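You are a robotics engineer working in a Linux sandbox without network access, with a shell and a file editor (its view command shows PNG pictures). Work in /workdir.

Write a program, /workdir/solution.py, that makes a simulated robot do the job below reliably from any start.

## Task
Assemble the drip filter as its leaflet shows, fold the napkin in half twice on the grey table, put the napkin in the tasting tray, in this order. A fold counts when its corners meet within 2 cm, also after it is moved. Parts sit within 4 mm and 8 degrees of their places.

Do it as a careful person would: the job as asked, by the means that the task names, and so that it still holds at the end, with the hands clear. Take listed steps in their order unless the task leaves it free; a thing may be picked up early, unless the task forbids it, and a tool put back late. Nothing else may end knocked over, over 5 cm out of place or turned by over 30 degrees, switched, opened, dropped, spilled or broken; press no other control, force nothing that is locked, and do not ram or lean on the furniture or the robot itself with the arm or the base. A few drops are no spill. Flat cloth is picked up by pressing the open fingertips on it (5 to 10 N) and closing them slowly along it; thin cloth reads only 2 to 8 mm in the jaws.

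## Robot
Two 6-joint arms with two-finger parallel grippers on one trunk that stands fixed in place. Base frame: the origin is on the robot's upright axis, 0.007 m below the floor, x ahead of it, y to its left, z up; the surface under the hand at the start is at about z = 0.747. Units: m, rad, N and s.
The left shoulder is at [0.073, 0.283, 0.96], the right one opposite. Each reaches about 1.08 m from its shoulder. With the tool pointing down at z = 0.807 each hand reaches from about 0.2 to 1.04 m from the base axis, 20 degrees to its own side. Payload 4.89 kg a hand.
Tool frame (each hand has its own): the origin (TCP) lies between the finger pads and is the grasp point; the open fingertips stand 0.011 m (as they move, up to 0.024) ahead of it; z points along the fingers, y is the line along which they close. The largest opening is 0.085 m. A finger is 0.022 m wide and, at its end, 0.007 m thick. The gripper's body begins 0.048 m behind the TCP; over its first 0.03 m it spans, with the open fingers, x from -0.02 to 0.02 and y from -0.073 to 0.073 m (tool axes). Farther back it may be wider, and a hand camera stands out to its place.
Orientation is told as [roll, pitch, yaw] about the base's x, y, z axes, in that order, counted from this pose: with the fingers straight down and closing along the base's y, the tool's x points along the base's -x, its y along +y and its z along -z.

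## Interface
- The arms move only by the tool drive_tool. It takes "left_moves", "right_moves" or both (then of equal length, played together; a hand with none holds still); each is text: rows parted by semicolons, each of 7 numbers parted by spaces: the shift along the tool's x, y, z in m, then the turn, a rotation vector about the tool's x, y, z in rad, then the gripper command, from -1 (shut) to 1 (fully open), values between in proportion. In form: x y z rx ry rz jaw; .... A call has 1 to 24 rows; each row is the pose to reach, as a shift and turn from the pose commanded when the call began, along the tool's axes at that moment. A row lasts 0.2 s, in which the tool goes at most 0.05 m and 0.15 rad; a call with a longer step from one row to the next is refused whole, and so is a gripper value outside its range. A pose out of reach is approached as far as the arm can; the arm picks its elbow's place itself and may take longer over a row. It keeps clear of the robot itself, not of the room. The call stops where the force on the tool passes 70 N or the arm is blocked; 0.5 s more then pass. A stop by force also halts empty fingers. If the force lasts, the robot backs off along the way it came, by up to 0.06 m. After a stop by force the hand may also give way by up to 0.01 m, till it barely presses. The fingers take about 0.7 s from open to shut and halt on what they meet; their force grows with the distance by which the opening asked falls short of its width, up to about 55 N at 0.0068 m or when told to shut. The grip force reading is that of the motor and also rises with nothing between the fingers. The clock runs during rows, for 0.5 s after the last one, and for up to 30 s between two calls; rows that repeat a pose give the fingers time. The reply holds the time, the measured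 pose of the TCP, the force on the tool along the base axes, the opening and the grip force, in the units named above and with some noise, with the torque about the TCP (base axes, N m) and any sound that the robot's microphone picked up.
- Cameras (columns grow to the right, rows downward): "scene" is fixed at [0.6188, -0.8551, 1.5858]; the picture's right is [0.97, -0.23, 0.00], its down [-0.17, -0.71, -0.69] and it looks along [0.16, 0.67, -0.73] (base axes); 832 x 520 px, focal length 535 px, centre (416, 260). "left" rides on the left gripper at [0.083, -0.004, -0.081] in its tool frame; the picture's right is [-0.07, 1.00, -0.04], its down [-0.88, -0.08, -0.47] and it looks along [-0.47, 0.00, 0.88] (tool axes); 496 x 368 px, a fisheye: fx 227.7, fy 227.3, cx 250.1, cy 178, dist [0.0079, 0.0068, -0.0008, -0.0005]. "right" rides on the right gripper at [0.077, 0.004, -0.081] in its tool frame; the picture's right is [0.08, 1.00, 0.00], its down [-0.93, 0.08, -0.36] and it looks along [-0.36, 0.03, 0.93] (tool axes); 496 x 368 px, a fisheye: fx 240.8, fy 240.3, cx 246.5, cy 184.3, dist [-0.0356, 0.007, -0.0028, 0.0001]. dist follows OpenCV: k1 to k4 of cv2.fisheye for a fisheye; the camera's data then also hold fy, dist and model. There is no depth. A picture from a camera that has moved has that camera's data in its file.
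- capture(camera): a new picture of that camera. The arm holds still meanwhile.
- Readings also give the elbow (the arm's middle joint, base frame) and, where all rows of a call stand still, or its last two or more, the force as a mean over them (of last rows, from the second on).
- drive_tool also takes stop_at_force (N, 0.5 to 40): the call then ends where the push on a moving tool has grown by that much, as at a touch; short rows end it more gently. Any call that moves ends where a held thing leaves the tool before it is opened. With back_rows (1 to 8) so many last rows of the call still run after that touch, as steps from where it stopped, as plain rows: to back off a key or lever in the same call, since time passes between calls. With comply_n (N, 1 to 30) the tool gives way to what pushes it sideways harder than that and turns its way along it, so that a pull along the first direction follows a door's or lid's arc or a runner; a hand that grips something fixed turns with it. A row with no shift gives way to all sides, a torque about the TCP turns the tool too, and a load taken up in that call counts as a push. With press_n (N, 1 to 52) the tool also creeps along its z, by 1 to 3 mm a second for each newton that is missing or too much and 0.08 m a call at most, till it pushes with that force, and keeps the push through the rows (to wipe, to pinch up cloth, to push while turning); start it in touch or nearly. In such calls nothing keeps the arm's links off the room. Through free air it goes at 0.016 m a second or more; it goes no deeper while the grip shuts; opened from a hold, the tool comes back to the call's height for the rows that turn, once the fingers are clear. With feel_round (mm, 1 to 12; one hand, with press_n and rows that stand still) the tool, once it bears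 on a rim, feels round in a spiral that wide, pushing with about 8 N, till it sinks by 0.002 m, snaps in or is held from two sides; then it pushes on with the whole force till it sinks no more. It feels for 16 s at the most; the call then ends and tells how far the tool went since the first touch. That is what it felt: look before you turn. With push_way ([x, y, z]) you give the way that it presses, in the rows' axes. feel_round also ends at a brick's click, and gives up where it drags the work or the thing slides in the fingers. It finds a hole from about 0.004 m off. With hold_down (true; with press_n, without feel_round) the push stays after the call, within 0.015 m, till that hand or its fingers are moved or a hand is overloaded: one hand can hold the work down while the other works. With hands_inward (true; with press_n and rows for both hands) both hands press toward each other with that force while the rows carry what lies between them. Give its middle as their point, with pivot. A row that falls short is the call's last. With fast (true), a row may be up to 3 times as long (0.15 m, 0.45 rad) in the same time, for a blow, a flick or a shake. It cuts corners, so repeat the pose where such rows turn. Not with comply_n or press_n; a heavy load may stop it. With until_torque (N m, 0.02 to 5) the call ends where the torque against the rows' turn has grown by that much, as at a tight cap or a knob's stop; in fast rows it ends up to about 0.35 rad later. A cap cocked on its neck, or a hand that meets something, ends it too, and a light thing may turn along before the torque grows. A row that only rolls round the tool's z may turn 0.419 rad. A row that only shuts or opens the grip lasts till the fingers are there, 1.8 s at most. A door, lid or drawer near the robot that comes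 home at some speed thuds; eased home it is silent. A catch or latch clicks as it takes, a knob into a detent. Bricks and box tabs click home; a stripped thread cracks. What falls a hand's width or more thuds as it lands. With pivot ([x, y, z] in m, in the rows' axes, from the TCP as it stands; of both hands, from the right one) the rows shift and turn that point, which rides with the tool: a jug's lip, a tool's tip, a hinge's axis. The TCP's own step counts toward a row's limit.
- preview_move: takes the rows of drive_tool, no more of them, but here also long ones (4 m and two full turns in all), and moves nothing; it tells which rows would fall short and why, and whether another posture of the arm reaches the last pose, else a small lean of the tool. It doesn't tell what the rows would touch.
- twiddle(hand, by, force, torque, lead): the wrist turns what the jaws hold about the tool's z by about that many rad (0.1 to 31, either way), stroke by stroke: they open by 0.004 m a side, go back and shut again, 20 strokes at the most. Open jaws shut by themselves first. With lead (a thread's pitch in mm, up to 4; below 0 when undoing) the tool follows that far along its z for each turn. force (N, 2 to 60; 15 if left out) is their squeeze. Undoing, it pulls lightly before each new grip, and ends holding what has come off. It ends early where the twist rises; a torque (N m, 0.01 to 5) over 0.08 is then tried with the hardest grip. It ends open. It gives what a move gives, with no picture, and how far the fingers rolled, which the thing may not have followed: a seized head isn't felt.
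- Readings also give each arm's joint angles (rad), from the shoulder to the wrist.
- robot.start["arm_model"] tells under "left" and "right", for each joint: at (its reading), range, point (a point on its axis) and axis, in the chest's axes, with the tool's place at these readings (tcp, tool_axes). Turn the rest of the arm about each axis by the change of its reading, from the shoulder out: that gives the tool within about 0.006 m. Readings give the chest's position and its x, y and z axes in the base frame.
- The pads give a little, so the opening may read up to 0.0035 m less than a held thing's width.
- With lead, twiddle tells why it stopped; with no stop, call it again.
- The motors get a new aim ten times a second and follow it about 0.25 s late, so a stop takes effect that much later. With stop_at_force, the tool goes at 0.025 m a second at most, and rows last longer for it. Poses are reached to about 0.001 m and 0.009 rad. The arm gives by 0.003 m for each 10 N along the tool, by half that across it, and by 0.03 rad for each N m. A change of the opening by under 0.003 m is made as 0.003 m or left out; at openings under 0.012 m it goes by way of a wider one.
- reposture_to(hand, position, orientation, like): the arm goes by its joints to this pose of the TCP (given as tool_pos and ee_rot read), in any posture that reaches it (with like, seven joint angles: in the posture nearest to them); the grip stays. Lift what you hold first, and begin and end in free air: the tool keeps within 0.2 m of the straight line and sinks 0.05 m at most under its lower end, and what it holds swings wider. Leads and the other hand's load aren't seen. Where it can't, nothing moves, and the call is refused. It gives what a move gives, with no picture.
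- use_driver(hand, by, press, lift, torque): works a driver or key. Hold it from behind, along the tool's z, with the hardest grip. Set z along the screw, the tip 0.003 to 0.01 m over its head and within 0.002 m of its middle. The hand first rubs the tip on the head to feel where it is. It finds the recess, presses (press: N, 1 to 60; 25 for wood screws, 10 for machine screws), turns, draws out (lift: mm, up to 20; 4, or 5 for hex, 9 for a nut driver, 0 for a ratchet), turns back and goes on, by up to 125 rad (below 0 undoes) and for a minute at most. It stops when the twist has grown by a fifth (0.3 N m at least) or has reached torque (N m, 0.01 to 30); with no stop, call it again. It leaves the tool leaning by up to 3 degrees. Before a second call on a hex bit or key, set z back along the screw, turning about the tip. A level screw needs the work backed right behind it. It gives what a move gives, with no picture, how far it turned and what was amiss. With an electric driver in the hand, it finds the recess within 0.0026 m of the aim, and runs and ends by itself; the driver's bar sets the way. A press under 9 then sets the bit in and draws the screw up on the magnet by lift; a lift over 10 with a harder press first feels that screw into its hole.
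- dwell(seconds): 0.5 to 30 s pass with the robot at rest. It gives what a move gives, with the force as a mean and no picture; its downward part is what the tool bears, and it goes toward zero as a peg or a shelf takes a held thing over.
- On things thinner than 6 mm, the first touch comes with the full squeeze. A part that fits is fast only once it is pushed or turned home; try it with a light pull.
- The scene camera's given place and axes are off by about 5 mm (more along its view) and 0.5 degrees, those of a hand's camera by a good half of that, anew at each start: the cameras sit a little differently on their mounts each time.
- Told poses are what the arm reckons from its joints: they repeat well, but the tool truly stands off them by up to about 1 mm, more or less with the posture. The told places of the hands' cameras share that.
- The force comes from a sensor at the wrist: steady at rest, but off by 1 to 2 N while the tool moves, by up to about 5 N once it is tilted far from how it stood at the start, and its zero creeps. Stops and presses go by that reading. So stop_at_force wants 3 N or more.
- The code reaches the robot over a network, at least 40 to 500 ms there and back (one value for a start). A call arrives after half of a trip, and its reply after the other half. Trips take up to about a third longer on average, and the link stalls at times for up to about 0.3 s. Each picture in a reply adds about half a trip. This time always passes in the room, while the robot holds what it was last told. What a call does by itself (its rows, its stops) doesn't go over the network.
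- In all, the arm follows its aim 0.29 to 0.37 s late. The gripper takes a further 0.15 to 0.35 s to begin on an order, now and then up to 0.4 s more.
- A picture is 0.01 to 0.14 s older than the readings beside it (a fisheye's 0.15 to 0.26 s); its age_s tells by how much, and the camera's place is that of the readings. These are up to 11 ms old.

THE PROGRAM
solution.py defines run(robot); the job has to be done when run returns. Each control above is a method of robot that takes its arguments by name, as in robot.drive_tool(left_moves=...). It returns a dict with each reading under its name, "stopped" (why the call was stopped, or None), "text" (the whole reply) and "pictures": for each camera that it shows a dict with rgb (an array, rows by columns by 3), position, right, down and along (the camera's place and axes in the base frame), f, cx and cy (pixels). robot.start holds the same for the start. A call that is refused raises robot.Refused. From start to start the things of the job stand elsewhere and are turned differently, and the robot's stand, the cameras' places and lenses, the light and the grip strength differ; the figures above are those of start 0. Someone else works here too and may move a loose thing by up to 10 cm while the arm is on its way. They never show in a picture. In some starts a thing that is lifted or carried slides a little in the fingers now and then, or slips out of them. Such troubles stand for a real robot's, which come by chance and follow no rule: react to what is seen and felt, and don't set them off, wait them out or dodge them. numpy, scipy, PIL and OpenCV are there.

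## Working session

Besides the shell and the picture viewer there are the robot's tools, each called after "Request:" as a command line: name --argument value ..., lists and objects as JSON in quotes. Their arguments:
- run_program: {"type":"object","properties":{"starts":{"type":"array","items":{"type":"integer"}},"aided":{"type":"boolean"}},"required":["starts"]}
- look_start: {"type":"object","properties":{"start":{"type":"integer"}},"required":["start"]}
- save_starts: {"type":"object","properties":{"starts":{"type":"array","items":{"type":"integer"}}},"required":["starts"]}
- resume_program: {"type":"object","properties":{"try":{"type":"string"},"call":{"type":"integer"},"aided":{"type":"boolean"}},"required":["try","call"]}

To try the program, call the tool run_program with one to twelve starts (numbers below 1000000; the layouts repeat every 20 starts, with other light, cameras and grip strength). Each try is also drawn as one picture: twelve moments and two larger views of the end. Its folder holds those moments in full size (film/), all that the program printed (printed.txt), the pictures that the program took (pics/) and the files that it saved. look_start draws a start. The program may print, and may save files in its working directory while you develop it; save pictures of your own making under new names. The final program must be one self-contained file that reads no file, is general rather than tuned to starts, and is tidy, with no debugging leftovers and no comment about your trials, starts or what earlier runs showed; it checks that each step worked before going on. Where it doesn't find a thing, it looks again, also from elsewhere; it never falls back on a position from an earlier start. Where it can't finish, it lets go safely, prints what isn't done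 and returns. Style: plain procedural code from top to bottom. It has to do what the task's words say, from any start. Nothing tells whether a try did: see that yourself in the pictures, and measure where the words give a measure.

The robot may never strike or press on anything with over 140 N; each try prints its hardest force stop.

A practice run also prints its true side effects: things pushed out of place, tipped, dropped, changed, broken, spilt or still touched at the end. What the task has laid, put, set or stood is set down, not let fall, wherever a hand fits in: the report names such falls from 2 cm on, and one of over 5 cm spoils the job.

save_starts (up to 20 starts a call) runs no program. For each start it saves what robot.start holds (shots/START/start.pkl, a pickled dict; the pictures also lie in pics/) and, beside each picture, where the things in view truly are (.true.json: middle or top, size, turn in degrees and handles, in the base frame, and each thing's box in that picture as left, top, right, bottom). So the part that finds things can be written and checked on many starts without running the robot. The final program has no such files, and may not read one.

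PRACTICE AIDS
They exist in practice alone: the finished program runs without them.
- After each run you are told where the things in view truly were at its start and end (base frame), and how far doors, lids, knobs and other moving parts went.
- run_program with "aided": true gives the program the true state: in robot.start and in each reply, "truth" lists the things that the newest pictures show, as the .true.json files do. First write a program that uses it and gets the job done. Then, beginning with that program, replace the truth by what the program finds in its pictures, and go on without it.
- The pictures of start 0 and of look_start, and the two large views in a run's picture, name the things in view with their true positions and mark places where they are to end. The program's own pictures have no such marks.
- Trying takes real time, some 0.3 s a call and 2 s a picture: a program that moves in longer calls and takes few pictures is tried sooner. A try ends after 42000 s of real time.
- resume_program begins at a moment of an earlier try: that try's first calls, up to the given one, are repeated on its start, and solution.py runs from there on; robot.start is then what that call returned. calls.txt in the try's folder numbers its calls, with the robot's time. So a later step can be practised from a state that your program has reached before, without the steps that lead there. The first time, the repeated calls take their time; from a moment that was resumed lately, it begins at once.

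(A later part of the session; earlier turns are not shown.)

```bash
cd /workdir && cat src/00_head.py src/10_motion.py
```

```text
"""Build the drip filter, fold the napkin twice, lay it in the tray.

Once the grey table is found, all places are in its frame: the origin is its front left corner,
x goes into its depth, y to the left (so the top lies at negative y) and z up from the top.
"""
from itertools import permutations, product

import cv2
import numpy as np
from scipy.ndimage import gaussian_filter1d, maximum_filter1d
from scipy.optimize import least_squares
from scipy.spatial.transform import Rotation

HANDS = ("left", "right")
SIDE = dict(left=1, right=-1)
UP = np.array([0.0, 0.0, 1.0])
FINGERS_DOWN = np.diag([-1.0, 1.0, -1.0])
WIDE_OPEN = 0.085

world = {}  # the robot, its newest readings and what has been found out so far


def need(condition, complaint):
    """Give up the job with this complaint unless the condition holds."""
    if not condition:
        raise RuntimeError(complaint)


def length(v):
    return np.linalg.norm(v, axis=-1)


def unit(v):
    return np.asarray(v, float) / np.maximum(length(v), 1e-9)[..., None]


def at(xy, z):
    return np.array([xy[0], xy[1], z], float)


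def heading(angle):
    return np.stack([np.cos(angle), np.sin(angle)], -1)


def bearing(v):
    return np.arctan2(v[1], v[0])


def wrap(angle):
    return (angle + np.pi) % (2 * np.pi) - np.pi


def turned(axes, angle):
    return Rotation.from_euler("z", angle).as_matrix() @ axes


def first(items):
    return items[0]


# ---------------------------------------------------------------- the arms

def to_table(point):
    return (np.asarray(point, float) - world["origin"]) @ world["axes"]


def tool_pose(hand):
    reply = world["reply"]
    turn = Rotation.from_euler("xyz", reply[hand + "_ee_rot"]).as_matrix() @ FINGERS_DOWN
    return to_table(reply[hand + "_tool_pos"]), world["axes"].T @ turn


def finger_gap(hand):
    return world["reply"][hand + "_finger_gap"]


def attitude(yaw, lean=0.0):
    """Tool axes with level jaws; the fingers lean toward the yaw, the camera rides behind them."""
    return Rotation.from_euler("yz", [-lean, yaw]).as_matrix() @ FINGERS_DOWN


def tips_ahead(gap):
    """How far the fingertips stand ahead of the TCP at this opening."""
    return np.sqrt(0.057 ** 2 - (gap / 2 - 0.005) ** 2) - 0.0325


def fingertips(hand):
    place, axes = tool_pose(hand)
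    return place + axes[:, 2] * tips_ahead(finger_gap(hand))


def tips_at(point, axes, gap=0.0):
    """The TCP's place with the lowest edge of the fingertips at this point."""
    return point - axes[:, 2] * tips_ahead(gap) + UP * (0.011 * abs(axes[2, 0]) + (gap / 2 + 0.007) * abs(axes[2, 1]))


def shoulder(hand):
    return to_table(world["shoulders"][hand])


def arm_shape(hand, place, axes):
    """The arm's wrist, knuckle, forearm end and elbow, its spare reach and its last joint's angle."""
    side, root = SIDE[hand], shoulder(hand)
    wrist = place - 0.242 * axes[:, 2]
    swing = bearing(wrist - root) + side * np.arcsin(min(1.0, 0.134 / length((wrist - root)[:2])))
    across = at(heading(swing + np.pi / 2), 0)
    link = unit(np.cross(across, axes[:, 2])) * -1
    knuckle = wrist - 0.1 * link
    forearm = knuckle + side * 0.134 * across
    span = length(forearm - root)
    line = (forearm - root) / span
    along = min(0.425, (0.425 ** 2 - 0.392 ** 2 + span ** 2) / (2 * span))
    elbow = root + along * line + np.sqrt(0.425 ** 2 - along ** 2) * np.cross(line, across)
    spin = np.arctan2(np.cross(link, axes[:, 0]) @ axes[:, 2], -link @ axes[:, 0])
    return (wrist, knuckle, forearm, elbow), 0.817 - span, spin


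def reaches(hand, place, axes):
    _, spare, spin = arm_shape(hand, place, axes)
    return spare > 0.012 and abs(spin) < 2.95


def arm_balls(hand, place, axes, gap):
    """Rows of centre and radius of balls that cover the hand, its camera and the forearm."""
    local = [(0, 0, -0.09, 0.042), (0, 0, -0.14, 0.045), (0, 0, -0.19, 0.045),
             (0.088, 0, -0.095, 0.034), (-0.055, 0, -0.13, 0.035)]
    for side in (1, -1):
        local += [(0, side * (gap / 2 + 0.002), tips_ahead(gap) - 0.011, 0.011),
                  (0, side * (gap / 2 + 0.011), -0.02, 0.016), (0, side * (gap / 4 + 0.033), -0.055, 0.022)]
    local = np.array(local)
    (wrist, knuckle, forearm, elbow), _, _ = arm_shape(hand, place, axes)
    arm = [(*wrist, 0.06), (*knuckle, 0.055), (*(knuckle + forearm) / 2, 0.045), (*forearm, 0.055)]
    arm += [(*(forearm + t * (elbow - forearm)), 0.05) for t in (0.2, 0.4, 0.6, 0.8)]
    return np.vstack([np.c_[place + local[:, :3] @ axes.T, local[:, 3]], arm])


def room_beside(balls, xy, radius, top):
    """The least distance from these balls to an upright cylinder on the table."""
    return np.min(np.hypot(np.maximum(length(balls[:, :2] - xy) - radius, 0), np.maximum(balls[:, 2] - top, 0))
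                  - balls[:, 3])


def room_left(balls, ignore=()):
    """The least distance from these balls to the things on the table, the leaflet and the next table's things."""
    x, y, z, radii = balls.T
    foot, inward = world["leaflet"]
    gaps = [np.hypot(np.maximum(0.02 - y, 0), np.maximum(z - 0.07, 0)),
            np.hypot(np.maximum(0.22 - y, 0), np.maximum(z - 0.16, 0)) + np.maximum(0.15 - x, 0),
            np.max([0.35 * z - 0.94 * (balls[:, :2] - foot) @ inward, z - 0.3, -0.63 - y], 0),
            np.where(radii > 0.03, z, 1.0)]
    return min([np.min(gaps - radii)] + [room_beside(balls, *thing) for name, thing in world["things"].items()
                                         if name not in ignore])


def send_rows(rows, **options):
    """Drive the hands through rows of (place, axes, gap)."""
    moves = {}
    for hand, poses in rows.items():
        origin, frame = tool_pose(hand)
        moves[hand + "_moves"] = "; ".join(
            " ".join("%.5f" % v for v in (*((place - origin) @ frame),
                                          *Rotation.from_matrix(frame.T @ axes).as_rotvec(),
                                          np.clip(2 * gap / WIDE_OPEN - 1, -1, 1)))
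            for place, axes, gap in poses)
        world["jaws"][hand] = poses[-1][2]
    world["reply"] = world["robot"].drive_tool(**moves, **options)
    return world["reply"]["stopped"]


def between(hand, start, end, share):
    """The pose this share of the way; the last joint turns the way round that its range allows."""
    place = start[0] + share * (end[0] - start[0])
    z = unit(start[1][:, 2] + share * (end[1][:, 2] - start[1][:, 2]))
    x = unit(start[1][:, 0] - z * (z @ start[1][:, 0]))
    axes = np.stack([x, np.cross(z, x), z], 1)
    spin = (1 - share) * arm_shape(hand, *start[:2])[2] + share * arm_shape(hand, *end[:2])[2]
    axes = axes @ Rotation.from_euler("z", arm_shape(hand, place, axes)[2] - spin).as_matrix()
    return place, axes, start[2] + share * (end[2] - start[2])


def travel(ways, step=0.045, **options):
    """Move the hands together through their lists of (place, axes, gap); None keeps a value."""
    now = {hand: (*tool_pose(hand), world["jaws"][hand]) for hand in ways}
    rows = {hand: [] for hand in ways}
    for stage in zip(*ways.values()):
        goal = {hand: [old if new is None else new for old, new in zip(now[hand], pose)]
                for hand, pose in zip(ways, stage)}
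        count = 1
        for hand in ways:
            turn = np.hypot(length(goal[hand][1][:, 2] - now[hand][1][:, 2]) * 1.2,
                            arm_shape(hand, *goal[hand][:2])[2] - arm_shape(hand, *now[hand][:2])[2])
            shift = length(goal[hand][0] - now[hand][0])
            count = max(count, int(np.ceil(max(shift / step, (turn + 2.5 * shift) / 0.135))))
        for hand in ways:
            rows[hand] += [between(hand, now[hand], goal[hand], (i + 1) / count) for i in range(count)]
        now = goal
    total = len(rows[hand])
    for chunk in np.array_split(np.arange(total), -(-total // 22)):
        stopped = send_rows({hand: [rows[hand][i] for i in chunk] for hand in ways}, **options)
        if stopped:
            return stopped
    return None


def move(hand, place=None, axes=None, gap=None, **options):
    return travel({hand: [(place, axes, gap)]}, **options)


def feel_down(hand, place):
    """Sink till something is touched at or up to 5 mm under this place. Tells how far above it that was."""
    for _ in range(3):
        before = tool_pose(hand)[0][2]
        move(hand, place - 0.005 * UP, stop_at_force=3.5, step=0.003)
        height = tool_pose(hand)[0][2]
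        if height < place[2] + 0.0015 or height > before - 0.0006:
            break
    return height - place[2]


def work_fingers(hand, gap):
    """Open or close to this gap while the fingertips stay where they are."""
    place, axes = tool_pose(hand)
    now = finger_gap(hand)
    gaps = np.linspace(now, gap, max(2, int(abs(gap - now) / 0.004) + 1))[1:]
    send_rows({hand: [(place + axes[:, 2] * (tips_ahead(now) - tips_ahead(g)), axes, g) for g in gaps]})


def pull_into_reach(hand, place, axes):
    """The place, drawn toward the shoulder as far as the arm needs."""
    place = np.array(place, float)
    while arm_shape(hand, place, axes)[1] < 0.015:
        place[:2] += 0.005 * unit((shoulder(hand) - place)[:2])
    return place


def fly(hand, place, axes, gap=None, load=np.zeros((0, 4))):
    """Go to a pose over everything in between. A load (balls in the tool frame) is carried slowly and low."""
    start, end = (*tool_pose(hand), world["jaws"][hand]), (place, axes, world["jaws"][hand] if gap is None else gap)
    count = 2 + int(length((place - start[0])[:2]) / 0.02 + length(axes[:, 0] - start[1][:, 0]) / 0.2)
    poses = [between(hand, start, end, share) for share in np.linspace(0, 1, count)]
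    lowest = max(min(start[0][2], place[2]), 0 if len(load) or count < 4 else 0.125)
    heights = []
    for xy, frame, jaws in poses:
        options = []
        for height in np.arange(lowest, max(lowest + 0.01, 0.3), 0.012):
            point = pull_into_reach(hand, at(xy, height), frame)
            room = room_left(np.vstack([arm_balls(hand, point, frame, jaws), np.c_[point + load[:, :3] @ frame.T, load[:, 3]]]))
            options.append((room - 0.1 * height, height))
            if room > (0.006 if len(load) else 0.015):
                break
        heights.append(max(options)[1])
    heights = maximum_filter1d([start[0][2], *heights, place[2]], 3)[1:-1]
    heights = np.minimum(np.maximum.accumulate(heights), np.maximum.accumulate(heights[::-1])[::-1])
    way = [(pull_into_reach(hand, at(xy, height), frame), frame, jaws) for (xy, frame, jaws), height in zip(poses, heights)]
    bends = [pose for pose, bend in zip(way, np.r_[1, np.diff(heights, 2), 1]) if bend]
    stopped = travel({hand: bends + [end]}, step=0.028 if len(load) else 0.045)
    need(len(load) or length(tool_pose(hand)[0] - place) < 0.02, "the %s arm was held up: %s" % (hand, stopped))


def park(hand):
    """Draw the hand back beside the table's front, out of the other one's way."""
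    place = to_table(world["shoulders"][hand] * (1, 1.15, 1) + (0.4, 0, 0.1))
    if length(tool_pose(hand)[0] - place) > 0.02:
        fly(hand, place, world["axes"].T @ attitude(0), WIDE_OPEN)


def other(hand):
    return HANDS[hand == "left"]
```

```bash
cd /workdir && cat src/40_napkin.py
```

```text
# ---------------------------------------------------------------- seeing the napkin

def napkin_view(picture, low=(-0.02, -0.94), high=(0.5, -0.05), step=0.0015):
    """The napkin on a level grid: where it lies, how bright its stripes are there, and what is in view."""
    grid = level_grid(low, high, step, 0.007)
    view, seen = tint_view(picture, grid)
    seen &= grid[..., 0] > 0
    red = blur(view @ (1, -1, 0), 0.8)
    core = largest_patch(morph(morph(seen & (red > 0.36), cv2.MORPH_CLOSE, int(0.014 / step) | 1), cv2.MORPH_OPEN, 5))
    level = np.median(red[core]) if core.any() else 1.0
    body = seen & (red > np.where(tray_margin(grid[..., :2]) > -0.02, 0.37, 0.5 * level)) & morph(core, cv2.MORPH_DILATE, int(0.012 / step) | 1)
    cloth = largest_patch(morph(body, cv2.MORPH_CLOSE, int(0.024 / step) | 1))
    green = np.where(cloth, view[..., 1], np.median(view[..., 1][core]) if core.any() else 0)
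    stripes = cv2.morphologyEx(blur(green, 0.8), cv2.MORPH_TOPHAT, np.ones((int(0.02 / step),) * 2))
    seen[[0, -1]] = seen[:, [0, -1]] = False
    return dict(grid=grid, step=step, cloth=cloth, area=cloth.sum() * step ** 2, seen=seen,
                stripes=stripes * np.clip(1 - red / level, 0, 1))


def read_off(sheet, layer, points):
    """A layer of a napkin view at these points of the table."""
    return sample(np.float32(sheet[layer]), ((points - sheet["grid"][0, 0, :2]) / sheet["step"])[..., ::-1])


def outline(sheet):
    """The napkin's outline as points 1 mm apart."""
    rim = max(cv2.findContours(np.uint8(sheet["cloth"]), cv2.RETR_EXTERNAL, cv2.CHAIN_APPROX_NONE)[0], key=len)[:, 0]
    points = gaussian_filter1d(sheet["grid"][rim[:, 1], rim[:, 0], :2], 1.0, 0, mode="wrap")
    run = np.r_[0, np.cumsum(length(np.diff(points, axis=0)))]
    return np.stack([np.interp(np.arange(0, run[-1], 0.001), run, points[:, k]) for k in (0, 1)], 1)


def find_corners(sheet):
    """The outline's corners in turn: tip, the two sides' directions, and how much each looks like one of the napkin's own.

    Those are square, and a stripe runs beside one of their sides, a sixth of the napkin's length away.
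    """
    points, corners = outline(sheet), []
    sharpness = (unit(np.roll(points, 25, 0) - points) * unit(np.roll(points, -25, 0) - points)).sum(1)
    for i in np.flatnonzero((sharpness > -0.75) & (sharpness == maximum_filter1d(sharpness, 41, mode="wrap"))):
        sides = [points[(i + way * np.arange(6, 42)) % len(points)] for way in (-1, 1)]
        ways = np.array([unit(side[18:].mean(0) - side[:18].mean(0)) for side in sides])
        if np.linalg.det(ways) > -0.2 or read_off(sheet, "seen", points[i] + 0.008 * ROUND[::6, :2]).min() < 1:
            continue
        tip = sides[0].mean(0) + ways[0] * np.linalg.solve(ways.T, sides[1].mean(0) - sides[0].mean(0))[0]
        tip = tip if length(tip - points[i]) < 0.008 else points[i]
        marks = []
        for across, along in (ways, ways[::-1]):
            patch = tip + np.arange(0.01, 0.09, 0.001)[:, None, None] * across + np.arange(0.006, 0.045, 0.003)[:, None] * along
            stripes = np.minimum(read_off(sheet, "stripes", patch) / 0.25, 1)
            marks.append(stripes[34:52].max(0).mean() - stripes[:27].max(0).mean() - 0.5 * stripes[60:].max(0).mean())
        square = np.exp(-(ways[0] @ ways[1] / 0.4) ** 2)
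        corners.append(dict(tip=tip, ways=ways, run=0.001 * i, own=square * (0.3 + 0.7 * max(*marks, 0)), stripe=np.argmax(marks)))
    return corners


def square_corner(sheet, outward, reach=0.09):
    """The right angle that best fits the outline where it sticks out farthest this way, and how well it does."""
    points = outline(sheet)
    clear = read_off(sheet, "seen", points[:, None] + 0.004 * ROUND[::9, :2]).min(1)
    points = points[clear == clear.max()]
    tip = points[np.argmax(points @ heading(outward))]
    points = points[length(points - tip) < reach]

    def misfit(values):
        return ((points - values[:2]) @ heading(values[2] + np.pi * np.array([0.75, -0.75])).T).min(1)

    fit = least_squares(misfit, (*tip, outward), loss="soft_l1", f_scale=0.001, x_scale=(1, 1, 20))
    return dict(tip=fit.x[:2], ways=heading(fit.x[2] + np.pi * np.array([0.75, -0.75])), own=np.mean(abs(fit.fun) < 0.005))


def side_length(sheet, edge):
    """The square napkin's side: three times the spacing of its stripes, which run along or across this edge."""
    matches = 0
    for way in heading(bearing(edge[1] - edge[0]) + np.array([0, np.pi / 2])):
        profile = np.histogram(sheet["grid"][..., :2] @ way, 2000, (-1, 1), weights=sheet["stripes"])[0]
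        profile = gaussian_filter1d(profile, 3) - gaussian_filter1d(profile, 20)
        matches += np.array([profile[lag:] @ profile[:-lag] for lag in range(85, 130)])
    print("side %.3f" % (0.003 * (85 + matches.argmax())))
    return 0.003 * (85 + matches.argmax())


def near_edge(left_sheet, right_sheet, reach=0.09):
    """The ends of the napkin's near edge, each from its own view, its length, and whether it is straight and square."""
    if min(left_sheet["area"], right_sheet["area"]) < 0.004:
        return None, 0.0, False
    left, right = square_corner(left_sheet, 0.75 * np.pi, reach), square_corner(right_sheet, -0.75 * np.pi, reach)
    line = right["tip"] - left["tip"]
    straight = min(left["ways"][0] @ unit(line), -right["ways"][1] @ unit(line))
    print("edge %.3f straight %.3f own %.2f %.2f" % (length(line), straight, left["own"], right["own"]), left["tip"], right["tip"])
    return np.array([left["tip"], right["tip"]]), length(line), straight > 0.98 and min(left["own"], right["own"]) > 0.7


def rectangle(sheet, width, depth):
    """The napkin's corners if it is a rectangle of about this size; the first two end its near or left short side."""
    angle = np.radians(cv2.minAreaRect(np.float32(outline(sheet)))[2])
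    for turn in sorted(wrap(angle + np.pi / 2 * np.arange(4)), key=lambda turn: abs(turn + 0.5))[:2]:
        corners = np.array([square_corner(sheet, turn + way * np.pi)["tip"] for way in (0.75, -0.75, -0.25, 0.25)])
        sides = length(corners - np.roll(corners, -1, 0))
        print("sides", sides, "of %.3f %.3f area %.2f" % (width, depth, sheet["area"] / (width * depth)))
        if abs(sides - (width, depth, width, depth)).max() < 0.025 and abs(sheet["area"] / (width * depth) - 1) < 0.2:
            return corners
    return None
```

```bash
cd /workdir && cat src/45_open.py
```

```text
# ---------------------------------------------------------------- opening the napkin out

PINCH = 0.034  # how wide the fingers start when they pinch up cloth
LANE = -0.41  # the y along which the napkin is laid out


def has_cloth(hand):
    return world["jaws"][hand] == 0 and finger_gap(hand) > 0.0006


def pressing(xy, gap, yaw=0.0):
    """The pose in which the upright fingers bear on the napkin there."""
    return tips_at(at(xy, 0.002), attitude(yaw), gap), attitude(yaw), gap


def can_press(hand, pose):
    return reaches(hand, pose[0] + 0.03 * UP, pose[1]) and room_left(arm_balls(hand, *pose)) > 0.004


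def slide(starts, ends):
    """Press the fingers lightly on the napkin, and slide it along with them from one pose of each hand to another."""
    for hand, (place, axes, gap) in starts.items():
        fly(hand, place + 0.025 * UP, axes, gap)
        feel_down(hand, place)
    rows = max(length(ends[hand][0] - starts[hand][0]) / 0.007 + length(ends[hand][1][0] - starts[hand][1][0]) / 0.06 for hand in ends)
    send_rows({hand: [between(hand, (*tool_pose(hand), gap), (at(place, tool_pose(hand)[0][2]), axes, gap), share)
                      for share in np.linspace(0, 1, min(24, 3 + int(rows)))]
               for hand, (place, axes, gap) in ends.items()}, press_n=3.5)
    travel({hand: [(tool_pose(hand)[0] + 0.05 * UP, None, None)] for hand in ends})


def see_napkin():
    """A view of the whole napkin from above; if an edge of it hangs over the table's front, it is slid in first."""
    for view in [((0.16, -0.45), 0.36, 0.0)] * 3 + [((0.2, -0.4), 0.36, 1.5)]:
        sheet = napkin_view(view_from("right", *view))
        brink = sheet["grid"][sheet["cloth"] & (sheet["grid"][..., 0] < 0.004)]
        if len(brink) * sheet["step"] ** 2 > 0.00025:
            print("slide in")
            slide(*(dict(right=pressing((x, np.median(brink[:, 1])), WIDE_OPEN)) for x in (0.1, 0.15)))
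        elif sheet["area"] > 0.009:
            break
    need(sheet["area"] > 0.004, "the napkin isn't to be seen")
    return sheet


def pinch_place(sheet, tip, axes):
    """The place nearest to a corner's tip where both open fingertips bear on cloth."""
    places = level_grid(tip - 0.07, tip + 0.07, 0.0015)[..., :2].reshape(-1, 2)
    across = unit(axes[:2, 1])
    soles = np.array([side * (PINCH / 2 + 0.008) * across + end * 0.011 * across[::-1] * (1, -1) for side in (1, -1) for end in (1, -1)])
    points = places[:, None] + soles
    off_cloth = (1 - read_off(sheet, "cloth", points)) * read_off(sheet, "seen", points) + (points[..., 0] < 0.003)
    return places[np.argmin(length(places - tip) + (off_cloth > 0.5).sum(1))]


def pinch_options(hand, sheet, corner, toward):
    """The best ways to pinch up a corner with the jaws about across this direction: cost, axes and the arm's balls."""
    yaw = bearing(max(corner["ways"], key=lambda way: way @ toward)) if corner["own"] > 0.5 else bearing(toward)
    options = []
    for turn in np.arange(-1.6, 1.7, 0.2):
        xy = pinch_place(sheet, corner["tip"], attitude(yaw + turn))
        for lean in np.arange(-0.8, 0.9, 0.1):
            axes = attitude(yaw + turn, lean)
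            if all(reaches(hand, tips_at(at(xy, z), axes), axes) for z in (0, 0.07)):
                balls = arm_balls(hand, tips_at(at(xy, 0.003), axes), axes, PINCH)
                if room_left(balls) > 0.004:
                    options.append((lean ** 2 + 0.3 * abs(lean) + 0.5 * abs(turn), axes, balls))
    return sorted(options, key=first)[:25]


def plan_pair(sheet, left, right):
    """The cost of pinching up these corners with the left and right hand, and each hand's corner and axes."""
    line = right["tip"] - left["tip"]
    best = (np.inf, None)
    for (left_cost, left_axes, a), (right_cost, right_axes, b) in product(
            pinch_options("left", sheet, left, line), pinch_options("right", sheet, right, -line)):
        if np.min(length(a[:, None, :3] - b[:, :3]) - a[:, 3:] - b[:, 3]) > 0.015:
            best = min(best, (left_cost + right_cost, dict(right=(right, right_axes), left=(left, left_axes))), key=first)
    return best


def pinch(hand, xy, axes):
    """Pinch up the cloth there; if it stays down, try wider and harder. Tells whether it is held."""
    for gap, force in ((PINCH, 8), (PINCH + 0.006, 10)):
        move(hand, tips_at(at(xy, 0.03), axes, gap), axes, gap)
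        move(hand, tips_at(at(xy, 0.012), axes, gap))
        feel_down(hand, tips_at(at(xy, 0.001), axes, gap))
        place, now = tool_pose(hand)
        if send_rows({hand: [(place, now, g) for g in np.linspace(gap, 0, 8)]}, press_n=force, push_way=list(-now[2])):
            move(hand, gap=0.0)
        print(hand, "pinch", xy, "%.1f" % (1000 * finger_gap(hand)))
        if has_cloth(hand):
            return True
        travel({hand: [(place + 0.02 * UP, None, 0.01), (None, None, gap)]})
    return False


def pinch_corners(sheet, plan):
    """Pinch each hand's corner after a closer look, since the cloth may have shifted. Tells whether all are held."""
    for hand, (corner, axes) in plan.items():
        xy = pinch_place(sheet, corner["tip"], axes)
        fly(hand, pull_into_reach(hand, tips_at(at(xy, 0.09), axes), axes), axes, PINCH)
        close = napkin_view(look(hand), xy - 0.13, xy + 0.13, 0.001)
        points = close["grid"][close["cloth"] & (length(close["grid"][..., :2] - corner["tip"]) < 0.05)][:, :2]
        if len(points) < 300:
            return False
        tip = points[np.argmin(points @ corner["ways"].sum(0))]
        print("closer", 1000 * (tip - corner["tip"]))
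        if length(tip - corner["tip"]) > 0.045 or not pinch(hand, pinch_place(close, tip, axes), axes):
            return False
    return True


def cloth_pose(hand, point, upright):
    """The pose with the shut fingertips at this point, tilted outward as far as the arm's reach asks."""
    hinge = at(heading(bearing(point - shoulder(hand)) - np.pi / 2), 0)
    for tilt in np.arange(0, 0.85, 0.04):
        axes = Rotation.from_rotvec(tilt * hinge).as_matrix() @ upright
        if arm_shape(hand, tips_at(point, axes), axes)[1] > 0.015:
            break
    return pull_into_reach(hand, tips_at(point, axes), axes), axes, None


def edge_poses(hold, middle, turn=0.0):
    """The hands' poses with the held edge's middle there and turned by so much from along the table's front.

    The hold tells, for each hand, how far to the left of that middle it grips and its axes.
    """
    return {hand: cloth_pose(hand, middle + turned((0, aside, 0), turn), turned(axes, turn)) for hand, (aside, axes) in hold.items()}


def carry_edge(hold, stages, **options):
    """Take the edge through stages of (middle, turn) if any hand has it. Tells whether all hands still hold it."""
    poses = [edge_poses(hold, *stage) for stage in stages]
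    if any(map(has_cloth, hold)):
        travel({hand: [pose[hand] for pose in poses] for hand in hold}, **options)
    return all(map(has_cloth, hold))


def drop_cloth(hands):
    """Lower what these hands hold to the table, open them and rise."""
    travel({hand: [(tool_pose(hand)[0] - UP * max(fingertips(hand)[2] - 0.015, 0) * has_cloth(hand), None, None)] for hand in hands})
    travel({hand: [(None, None, 0.015), (None, None, 0.03)] for hand in hands})
    travel({hand: [(pull_into_reach(hand, tool_pose(hand)[0] + 0.09 * UP, tool_pose(hand)[1]), None, None)] for hand in hands}, step=0.02)


def lift_corners(plan):
    """Lift the pinched corners over the table's front and draw them taut. Tells the hold and its width."""
    tips = np.array([fingertips(hand) for hand in HANDS if hand in plan])
    middle, width = tips.mean(0), length(tips[0] - tips[-1])
    turn = wrap(bearing(tips[-1] - tips[0]) + np.pi / 2) if width else 0.0
    upright = {}
    for hand, (_, axes) in plan.items():
        inward = -SIDE[hand] * np.pi / 2
        twist = np.clip(wrap(bearing(axes[:, 1]) - turn - np.pi / 2 - inward), -1.2, 1.2)
        upright[hand] = attitude(inward, 0.3 * (0 < width < 0.22)) @ turned(np.eye(3), -twist)

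    def hold(apart):
        return {hand: (SIDE[hand] * apart / 2, axes) for hand, axes in upright.items()}

    goal = np.array([0.03, LANE, 0.33])
    carry_edge(hold(width), [(at(middle, 0.06), turn)] + [
        (at(middle, 0.2) * (1 - share) + share * goal, turn * (1 - share)) for share in np.linspace(0, 1, 4)], step=0.035)
    if width and carry_edge(hold(width - 0.012), [(goal,)]):
        carry_edge(hold(0.4), [(goal,)], stop_at_force=3, step=0.012)
        print("stretch %.3f -> %.3f" % (width, length(fingertips("left") - fingertips("right"))))
        width = length(fingertips("left") - fingertips("right")) - 0.015
    return hold(width), width


def drape(hold, hanging):
    """Draw the hanging cloth over the table's front edge, which smooths it, till its lower end lies on the top."""
    far = next((x for x in np.arange(min(hanging, 0.36), 0.15, -0.01) if all(
        pose[1][:, 2] @ hold[hand][1][:, 2] > 0.85 and room_left(arm_balls(hand, *pose[:2], 0.03)) > 0.01
        for z in (0.03, 0.15) for hand, pose in edge_poses(hold, (x, LANE, z)).items())), 0.15)
    end = (far, LANE, min(0.035 + (hanging - far) / 0.55, 0.25))
    carry_edge(hold, [((x, LANE, z),) for x, z in ((-0.05, 0.33), (-0.05, 0.12), (0.04, 0.05))])
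    return carry_edge(hold, [((far - 0.04, LANE, 0.035),), (end,)], step=0.028)


def worth(corner):
    """How likely a corner of the outline is at or near one of the napkin's own: sharp ones often are."""
    return max(corner["own"], min(corner["ways"][0] @ corner["ways"][1] + 0.1, 0.5))


def choose_corners(sheet, two):
    """The corners to take next: two that seem to end one edge if there are such, else the most likely one."""
    corners, round_trip = [c for c in find_corners(sheet) if c["tip"][0] > 0], 0.001 * len(outline(sheet))
    pairs = []
    for a, b in permutations(corners, 2) if two else ():
        chord, arc = length(a["tip"] - b["tip"]), round_trip / 2 - abs(abs(b["run"] - a["run"]) - round_trip / 2)
        merit = worth(a) + worth(b) + 4 * min(chord, 0.66 - chord) - 5 * max(arc - 0.36, 0) - (a["tip"][0] + b["tip"][0]) / 2
        if chord > 0.15 and merit > 1.0 and (b["tip"] - a["tip"])[1] < 0.4 * chord:
            pairs.append((merit, (a, b)))
    options = []
    for merit, pair in sorted(pairs, key=first)[-5:]:
        cost, plan = plan_pair(sheet, *pair)
        options.append((2 + merit - 0.2 * cost, plan))
    for corner, hand in product(sorted(corners, key=worth)[-3:], HANDS):
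        for cost, axes, _ in pinch_options(hand, sheet, corner, np.array([0.5, -1 if hand == "left" else 1]))[:1]:
            options.append((worth(corner) - 0.2 * cost, {hand: (corner, axes)}))
    need(options and max(options, key=first)[0] > -np.inf, "no corner of the napkin is in reach")
    return max(options, key=first)[1]


def lay_out(sheet, two):
    """Lift the napkin by one or two corners and lay it down again, more open than it was."""
    plan = choose_corners(sheet, two)
    print("area %.3f" % sheet["area"], *["%s %s %.2f" % (h[0], c["tip"], c["own"]) for h, (c, _) in plan.items()])
    if pinch_corners(sheet, plan):
        hold, width = lift_corners(plan)
        drape(hold, np.hypot(0.31, max(0.28 - width, 0)))
    drop_cloth([hand for hand in plan if world["jaws"][hand] < 0.05])
```

```bash
cd /workdir && cat src/47_fold.py src/50_main.py
```

```text
# ---------------------------------------------------------------- folding the napkin

# A pinch from above gathers the cloth and lifts only its top layer. So to fold and carry the napkin,
# an edge is slid out over the table's front and gripped by its faces, one finger above the other.
GRIP_LANE = -0.36
GRIP_LINE = -0.002  # the fingertips' x in that grip
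GRIP_TILT = 1.0
OVERHANGS = (0.019, 0.023, 0.026)  # by the number of folds; any more would hang straight down
SLACK = 0.98  # the hands carry an edge a little closer together than they gripped it
INSET = 0.02  # how far from its ends an edge is gripped for a fold


def tilted(axes, tilt, turn=0.0):
    """These axes tilted by so much from straight down toward the table's back, and then turned."""
    return Rotation.from_euler("yz", [-tilt, turn]).as_matrix() @ axes


def edge_hold(hand, aside, splay=0.0):
    """How a hand holds an edge this far left of its middle, with the fingers turned by the splay."""
    return aside, tilted(tilted(attitude(-SIDE[hand] * np.pi / 2), GRIP_TILT, splay), -GRIP_TILT)


def lower_finger_at(point, axes, gap):
    """The pose in which the lower finger's pad ends at this point."""
    return point - axes[:, 2] * tips_ahead(gap) + axes[:, 1] * np.sign(axes[2, 1]) * gap / 2, axes, gap


def edge_turn(edge):
    """How far an edge, given by its left and right end, is turned from along the table's front."""
    return wrap(bearing(edge[1] - edge[0]) + np.pi / 2)


def corner_presses(edge):
    """The poses in which the hands press on the two corners at this edge."""
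    turn = edge_turn(edge)
    return {hand: pressing(at(end, 0) + turned((0.04, -SIDE[hand] * 0.036, 0), turn), 0.02, turn) for hand, end in zip(HANDS, edge)}


def slide_out_by_corners(edge, overhang):
    """Slide the limp, open napkin's edge out over the table's front, a hand on each corner. Tells its length, or None."""
    sheets = {}
    for hand, (place, axes, _) in reversed(corner_presses(edge).items()):
        fly(hand, pull_into_reach(hand, place + 0.06 * UP, axes), axes, WIDE_OPEN)
        sheets[hand] = napkin_view(look(hand), place[:2] - 0.14, place[:2] + 0.14, 0.001)
    ends, width, _ = near_edge(sheets["left"], sheets["right"], 0.06)
    if not width or length(ends - edge).max() > 0.025:
        return None
    slide(corner_presses(ends), corner_presses(np.array([(-overhang, GRIP_LANE + side * width / 2) for side in (1, -1)])))
    return width


def slide_edge(edge, x, behind):
    """Slide the folded napkin, pressed this far behind an edge, till that edge lies along the table's front at this x."""
    turn = edge_turn(edge)
    start = pressing(edge.mean(0) + behind * heading(turn), WIDE_OPEN)
    nearer = pull_into_reach("right", *start[:2]) - start[0]
    slide(dict(right=pressing(start[0] + nearer, WIDE_OPEN)),
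          dict(right=pressing((x + behind, GRIP_LANE, 0) + turned(nearer, -turn), WIDE_OPEN, -1.06 * turn)))


def slide_out(edge, behind, overhang):
    """Slide the folded napkin's edge near to the table's front and, after a close look, out over it. Tells its length, or None."""
    slide_edge(edge, 0.02, behind)
    sheet = napkin_view(view_from("right", (0.07, GRIP_LANE), 0.14, 0.0), (-0.01, -0.65), (0.2, -0.1), 0.001)
    ends, width, _ = near_edge(sheet, sheet)
    if abs(width - length(edge[1] - edge[0])) > 0.025 or length(ends.mean(0) - (0.02, GRIP_LANE)) > 0.05:
        return None
    slide_edge(ends, -overhang, 0.06)
    return width


def grip_line(axes):
    """How near to the table's front the middle of the lower fingertip may come."""
    return GRIP_LINE - 0.011 * abs(tilted(axes, GRIP_TILT)[0, 0])


def grip_edge(hold, overhang):
    """Come up under the overhanging edge, shut the fingers on it and lift. Tells whether it is held."""
    def poses(stages):
        return {hand: [lower_finger_at((grip_line(axes) + x, GRIP_LANE + aside, z), tilted(axes, GRIP_TILT), gap)
                       for x, z, gap in stages] for hand, (aside, axes) in hold.items()}

    below = -overhang - 0.007
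    for hand, (pose,) in poses([(below, 0.05, 0.06)]).items():
        fly(hand, *pose)
    travel(poses([(below, below, 0.06)]), step=0.03)
    travel(poses([(0, below, 0.06), (0, 0.002, 0.05)]), step=0.008)
    travel(poses([(0, 0.003, gap) for gap in np.linspace(0.045, 0, 10)]))
    print("shut", [finger_gap(hand) for hand in hold])
    if not all(map(has_cloth, hold)):
        for hand in hold: snap("shut %.4f" % finger_gap(hand), hand, True, True)
        travel(poses([(0, 0.003, 0.015), (0, 0.003, 0.03), (below, 0.003, 0.03)]), step=0.01)
        return False
    travel({hand: [cloth_pose(hand, np.array([x, GRIP_LANE + SLACK * aside, z]), tilted(axes, tilt))
                   for x, z, tilt in ((0.01, 0.05, 0.95), (0.06, 0.19, 0.45))] for hand, (aside, axes) in hold.items()}, step=0.028)
    return True


def lay_flat(hold, hanging):
    return carry_edge(hold, [((0.04, LANE, 0.33),)]) & drape(hold, hanging)


def trailing_edge(hold, width, hanging):
    """Drape the held napkin and tell the corners of its free end; if that isn't straight, lay the napkin flat again."""
    if lay_flat(hold, hanging) and carry_edge(hold, [((0.23, LANE, 0.12),), ((0.16, LANE, 0.11),)], step=0.02):
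        ends, seen_width, straight = near_edge(*(napkin_view(look(hand), (-0.02, -0.68), (0.2, -0.15), 0.001) for hand in HANDS))
        if straight and abs(seen_width - width) < 0.022:
            return ends
        lay_flat(hold, hanging)
    return None


def lay_edge_on(ends, hold, overhang):
    """Lay the held edge onto these corners and draw the lower fingers out from under it."""
    turn = edge_turn(ends)
    travel({hand: [cloth_pose(hand, at(ends.mean(0), z) + turned((overhang + grip_line(axes) + short, aside, 0), turn), tilted(axes, tilt, turn))
                   for short, z, tilt in ((0.095, 0.1, 0.5), (0.025, 0.05, 0.9), (0.005, 0.02, 0.9), (0.005, 0.008, 0.9))]
            for hand, (aside, axes) in hold.items()}, step=0.012)
    travel({hand: [lower_finger_at(fingertips(hand) + at(-back * heading(turn), back / 10), tool_pose(hand)[1], gap)
                   for back, gap in ((0, 0.008), (0, 0.016), (0, 0.025), (overhang + 0.015, 0.025))] for hand in hold}, step=0.01)


def fold_over(edge, folds, side):
    """Lift the napkin by an edge, lay its other end on the table and this edge onto that end. Tells whether it came to that."""
    overhang = OVERHANGS[folds]
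    width = slide_out(edge, side / 2, overhang) if folds else slide_out_by_corners(edge, overhang)
    if not width:
        return False
    aside = width / 2 - INSET
    hold = dict(right=edge_hold("right", -aside), left=edge_hold("left", aside, -0.3 * (aside < 0.1)))
    slack = {hand: (SLACK * aside, axes) for hand, (aside, axes) in hold.items()}
    ends = trailing_edge(slack, width, side - overhang + 0.035) if grip_edge(hold, overhang) else None
    if ends is not None:
        lay_edge_on(ends, slack, overhang)
    drop_cloth(hold)
    return ends is not None


def put_in_tray(corners, side):
    """Carry the folded napkin by its open edge and lay it in the tray. Tells whether it lies there, still folded."""
    hand, overhang, aside = "right", OVERHANGS[2], -0.015
    look_for_tray()
    middle, yaw, size = world["tray"]
    if not slide_out(corners[:2], 0.065, overhang):
        return False
    if grip_edge({hand: edge_hold(hand, aside)}, overhang) and has_cloth(hand):
        home = GRIP_LINE + overhang + 0.006 - length(corners[2] - corners[1]) / 2
        stages = ((size / 2 + 0.02, 0.2, 0.5), (size / 2 + 0.02, 0.15, 0.5), (0.03, 0.07, 0.75), (home + 0.005, 0.04, 0.75), (home, 0.016, 0.75))
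        travel({hand: [cloth_pose(hand, at(middle, z) + turned((ahead, aside, 0), yaw), tilted(attitude(np.pi / 2), tilt, yaw))
                       for ahead, z, tilt in stages]}, step=0.02)
    place, axes = tool_pose(hand)
    move(hand, place + 0.008 * UP, gap=0.022)
    move(hand, place + 0.01 * UP - 0.07 * axes[:, 2], step=0.01)
    sheet = napkin_view(view_from(hand, (0.22, -0.8), 0.27, 0.0))
    corners = rectangle(sheet, side / 2, side / 2) if sheet["area"] > 0.004 else None
    return corners is not None and tray_margin(corners).min() > 0


def serve_napkin():
    """Lay the napkin open, fold it twice and put it in the tray; whenever it isn't as neat as it should be, begin anew."""
    world["things"].pop("napkin", None)
    folds = side = 0
    for _ in range(14):
        sheet = see_napkin()
        corners = rectangle(sheet, side / 2, side / folds) if folds else None
        if corners is None or tray_margin(corners).max() > 0:
            edge, side, straight = near_edge(sheet, sheet)
            flat, folds = straight and sheet["area"] > 0.062, 0
            tucked = flat and side < side_length(sheet, edge) - 0.02
            if flat and not tucked and all(can_press(*press) for press in corner_presses(edge).items()):
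                folds += fold_over(edge, folds, side)
            else:
                lay_out(sheet, two=not tucked)
        elif folds == 1:
            folds += fold_over(corners[:2], folds, side)
        elif put_in_tray(corners, side):
            return
    need(False, "the napkin won't lie neatly")

# ---------------------------------------------------------------- the job

def withdraw(hand):
    """Set down whatever the hand still holds, let go and draw the hand back."""
    if finger_gap(hand) > world["jaws"][hand] + 0.0008 and world["jaws"][hand] < 0.08:
        move(hand, tips_at(at(fingertips(hand), 0.003), tool_pose(hand)[1], finger_gap(hand)), stop_at_force=4)
        work_fingers(hand, min(finger_gap(hand) + 0.015, WIDE_OPEN))
        move(hand, tool_pose(hand)[0] + 0.06 * UP, step=0.02)
    park(hand)


def attempt(step, *arguments):
    """Run a step. Tells whether it went through, and prints why if it didn't."""
    try:
        step(*arguments)
    except (RuntimeError, world["robot"].Refused) as complaint:
        print("Giving up:", complaint)
        return False
    return True


def run(robot):
    start = robot.start
    world.clear()
    world.update(robot=robot, reply=start, origin=np.array([0, 0, 0.745]), axes=np.eye(3), scale=1.0,
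                 jaws={hand: start[hand + "_finger_gap"] for hand in HANDS},
                 shoulders={hand: np.add(start["arm_model"][hand]["point"][0], start["chest position"]) for hand in HANDS},
                 mounts={hand: np.zeros(6) for hand in HANDS}, things={}, feet={}, stacked=[], missed=[],
                 leaflet=(np.array([0.42, 0.0]), np.array([1.0, 0.0])))
    if not (attempt(survey) and attempt(assemble)):
        print("Not done: the filter isn't assembled, and the napkin is neither folded nor in the tray.")
    elif not attempt(serve_napkin):
        print("Not done: the napkin doesn't lie folded in the tray.")
    for hand in HANDS:
        attempt(withdraw, hand)
```

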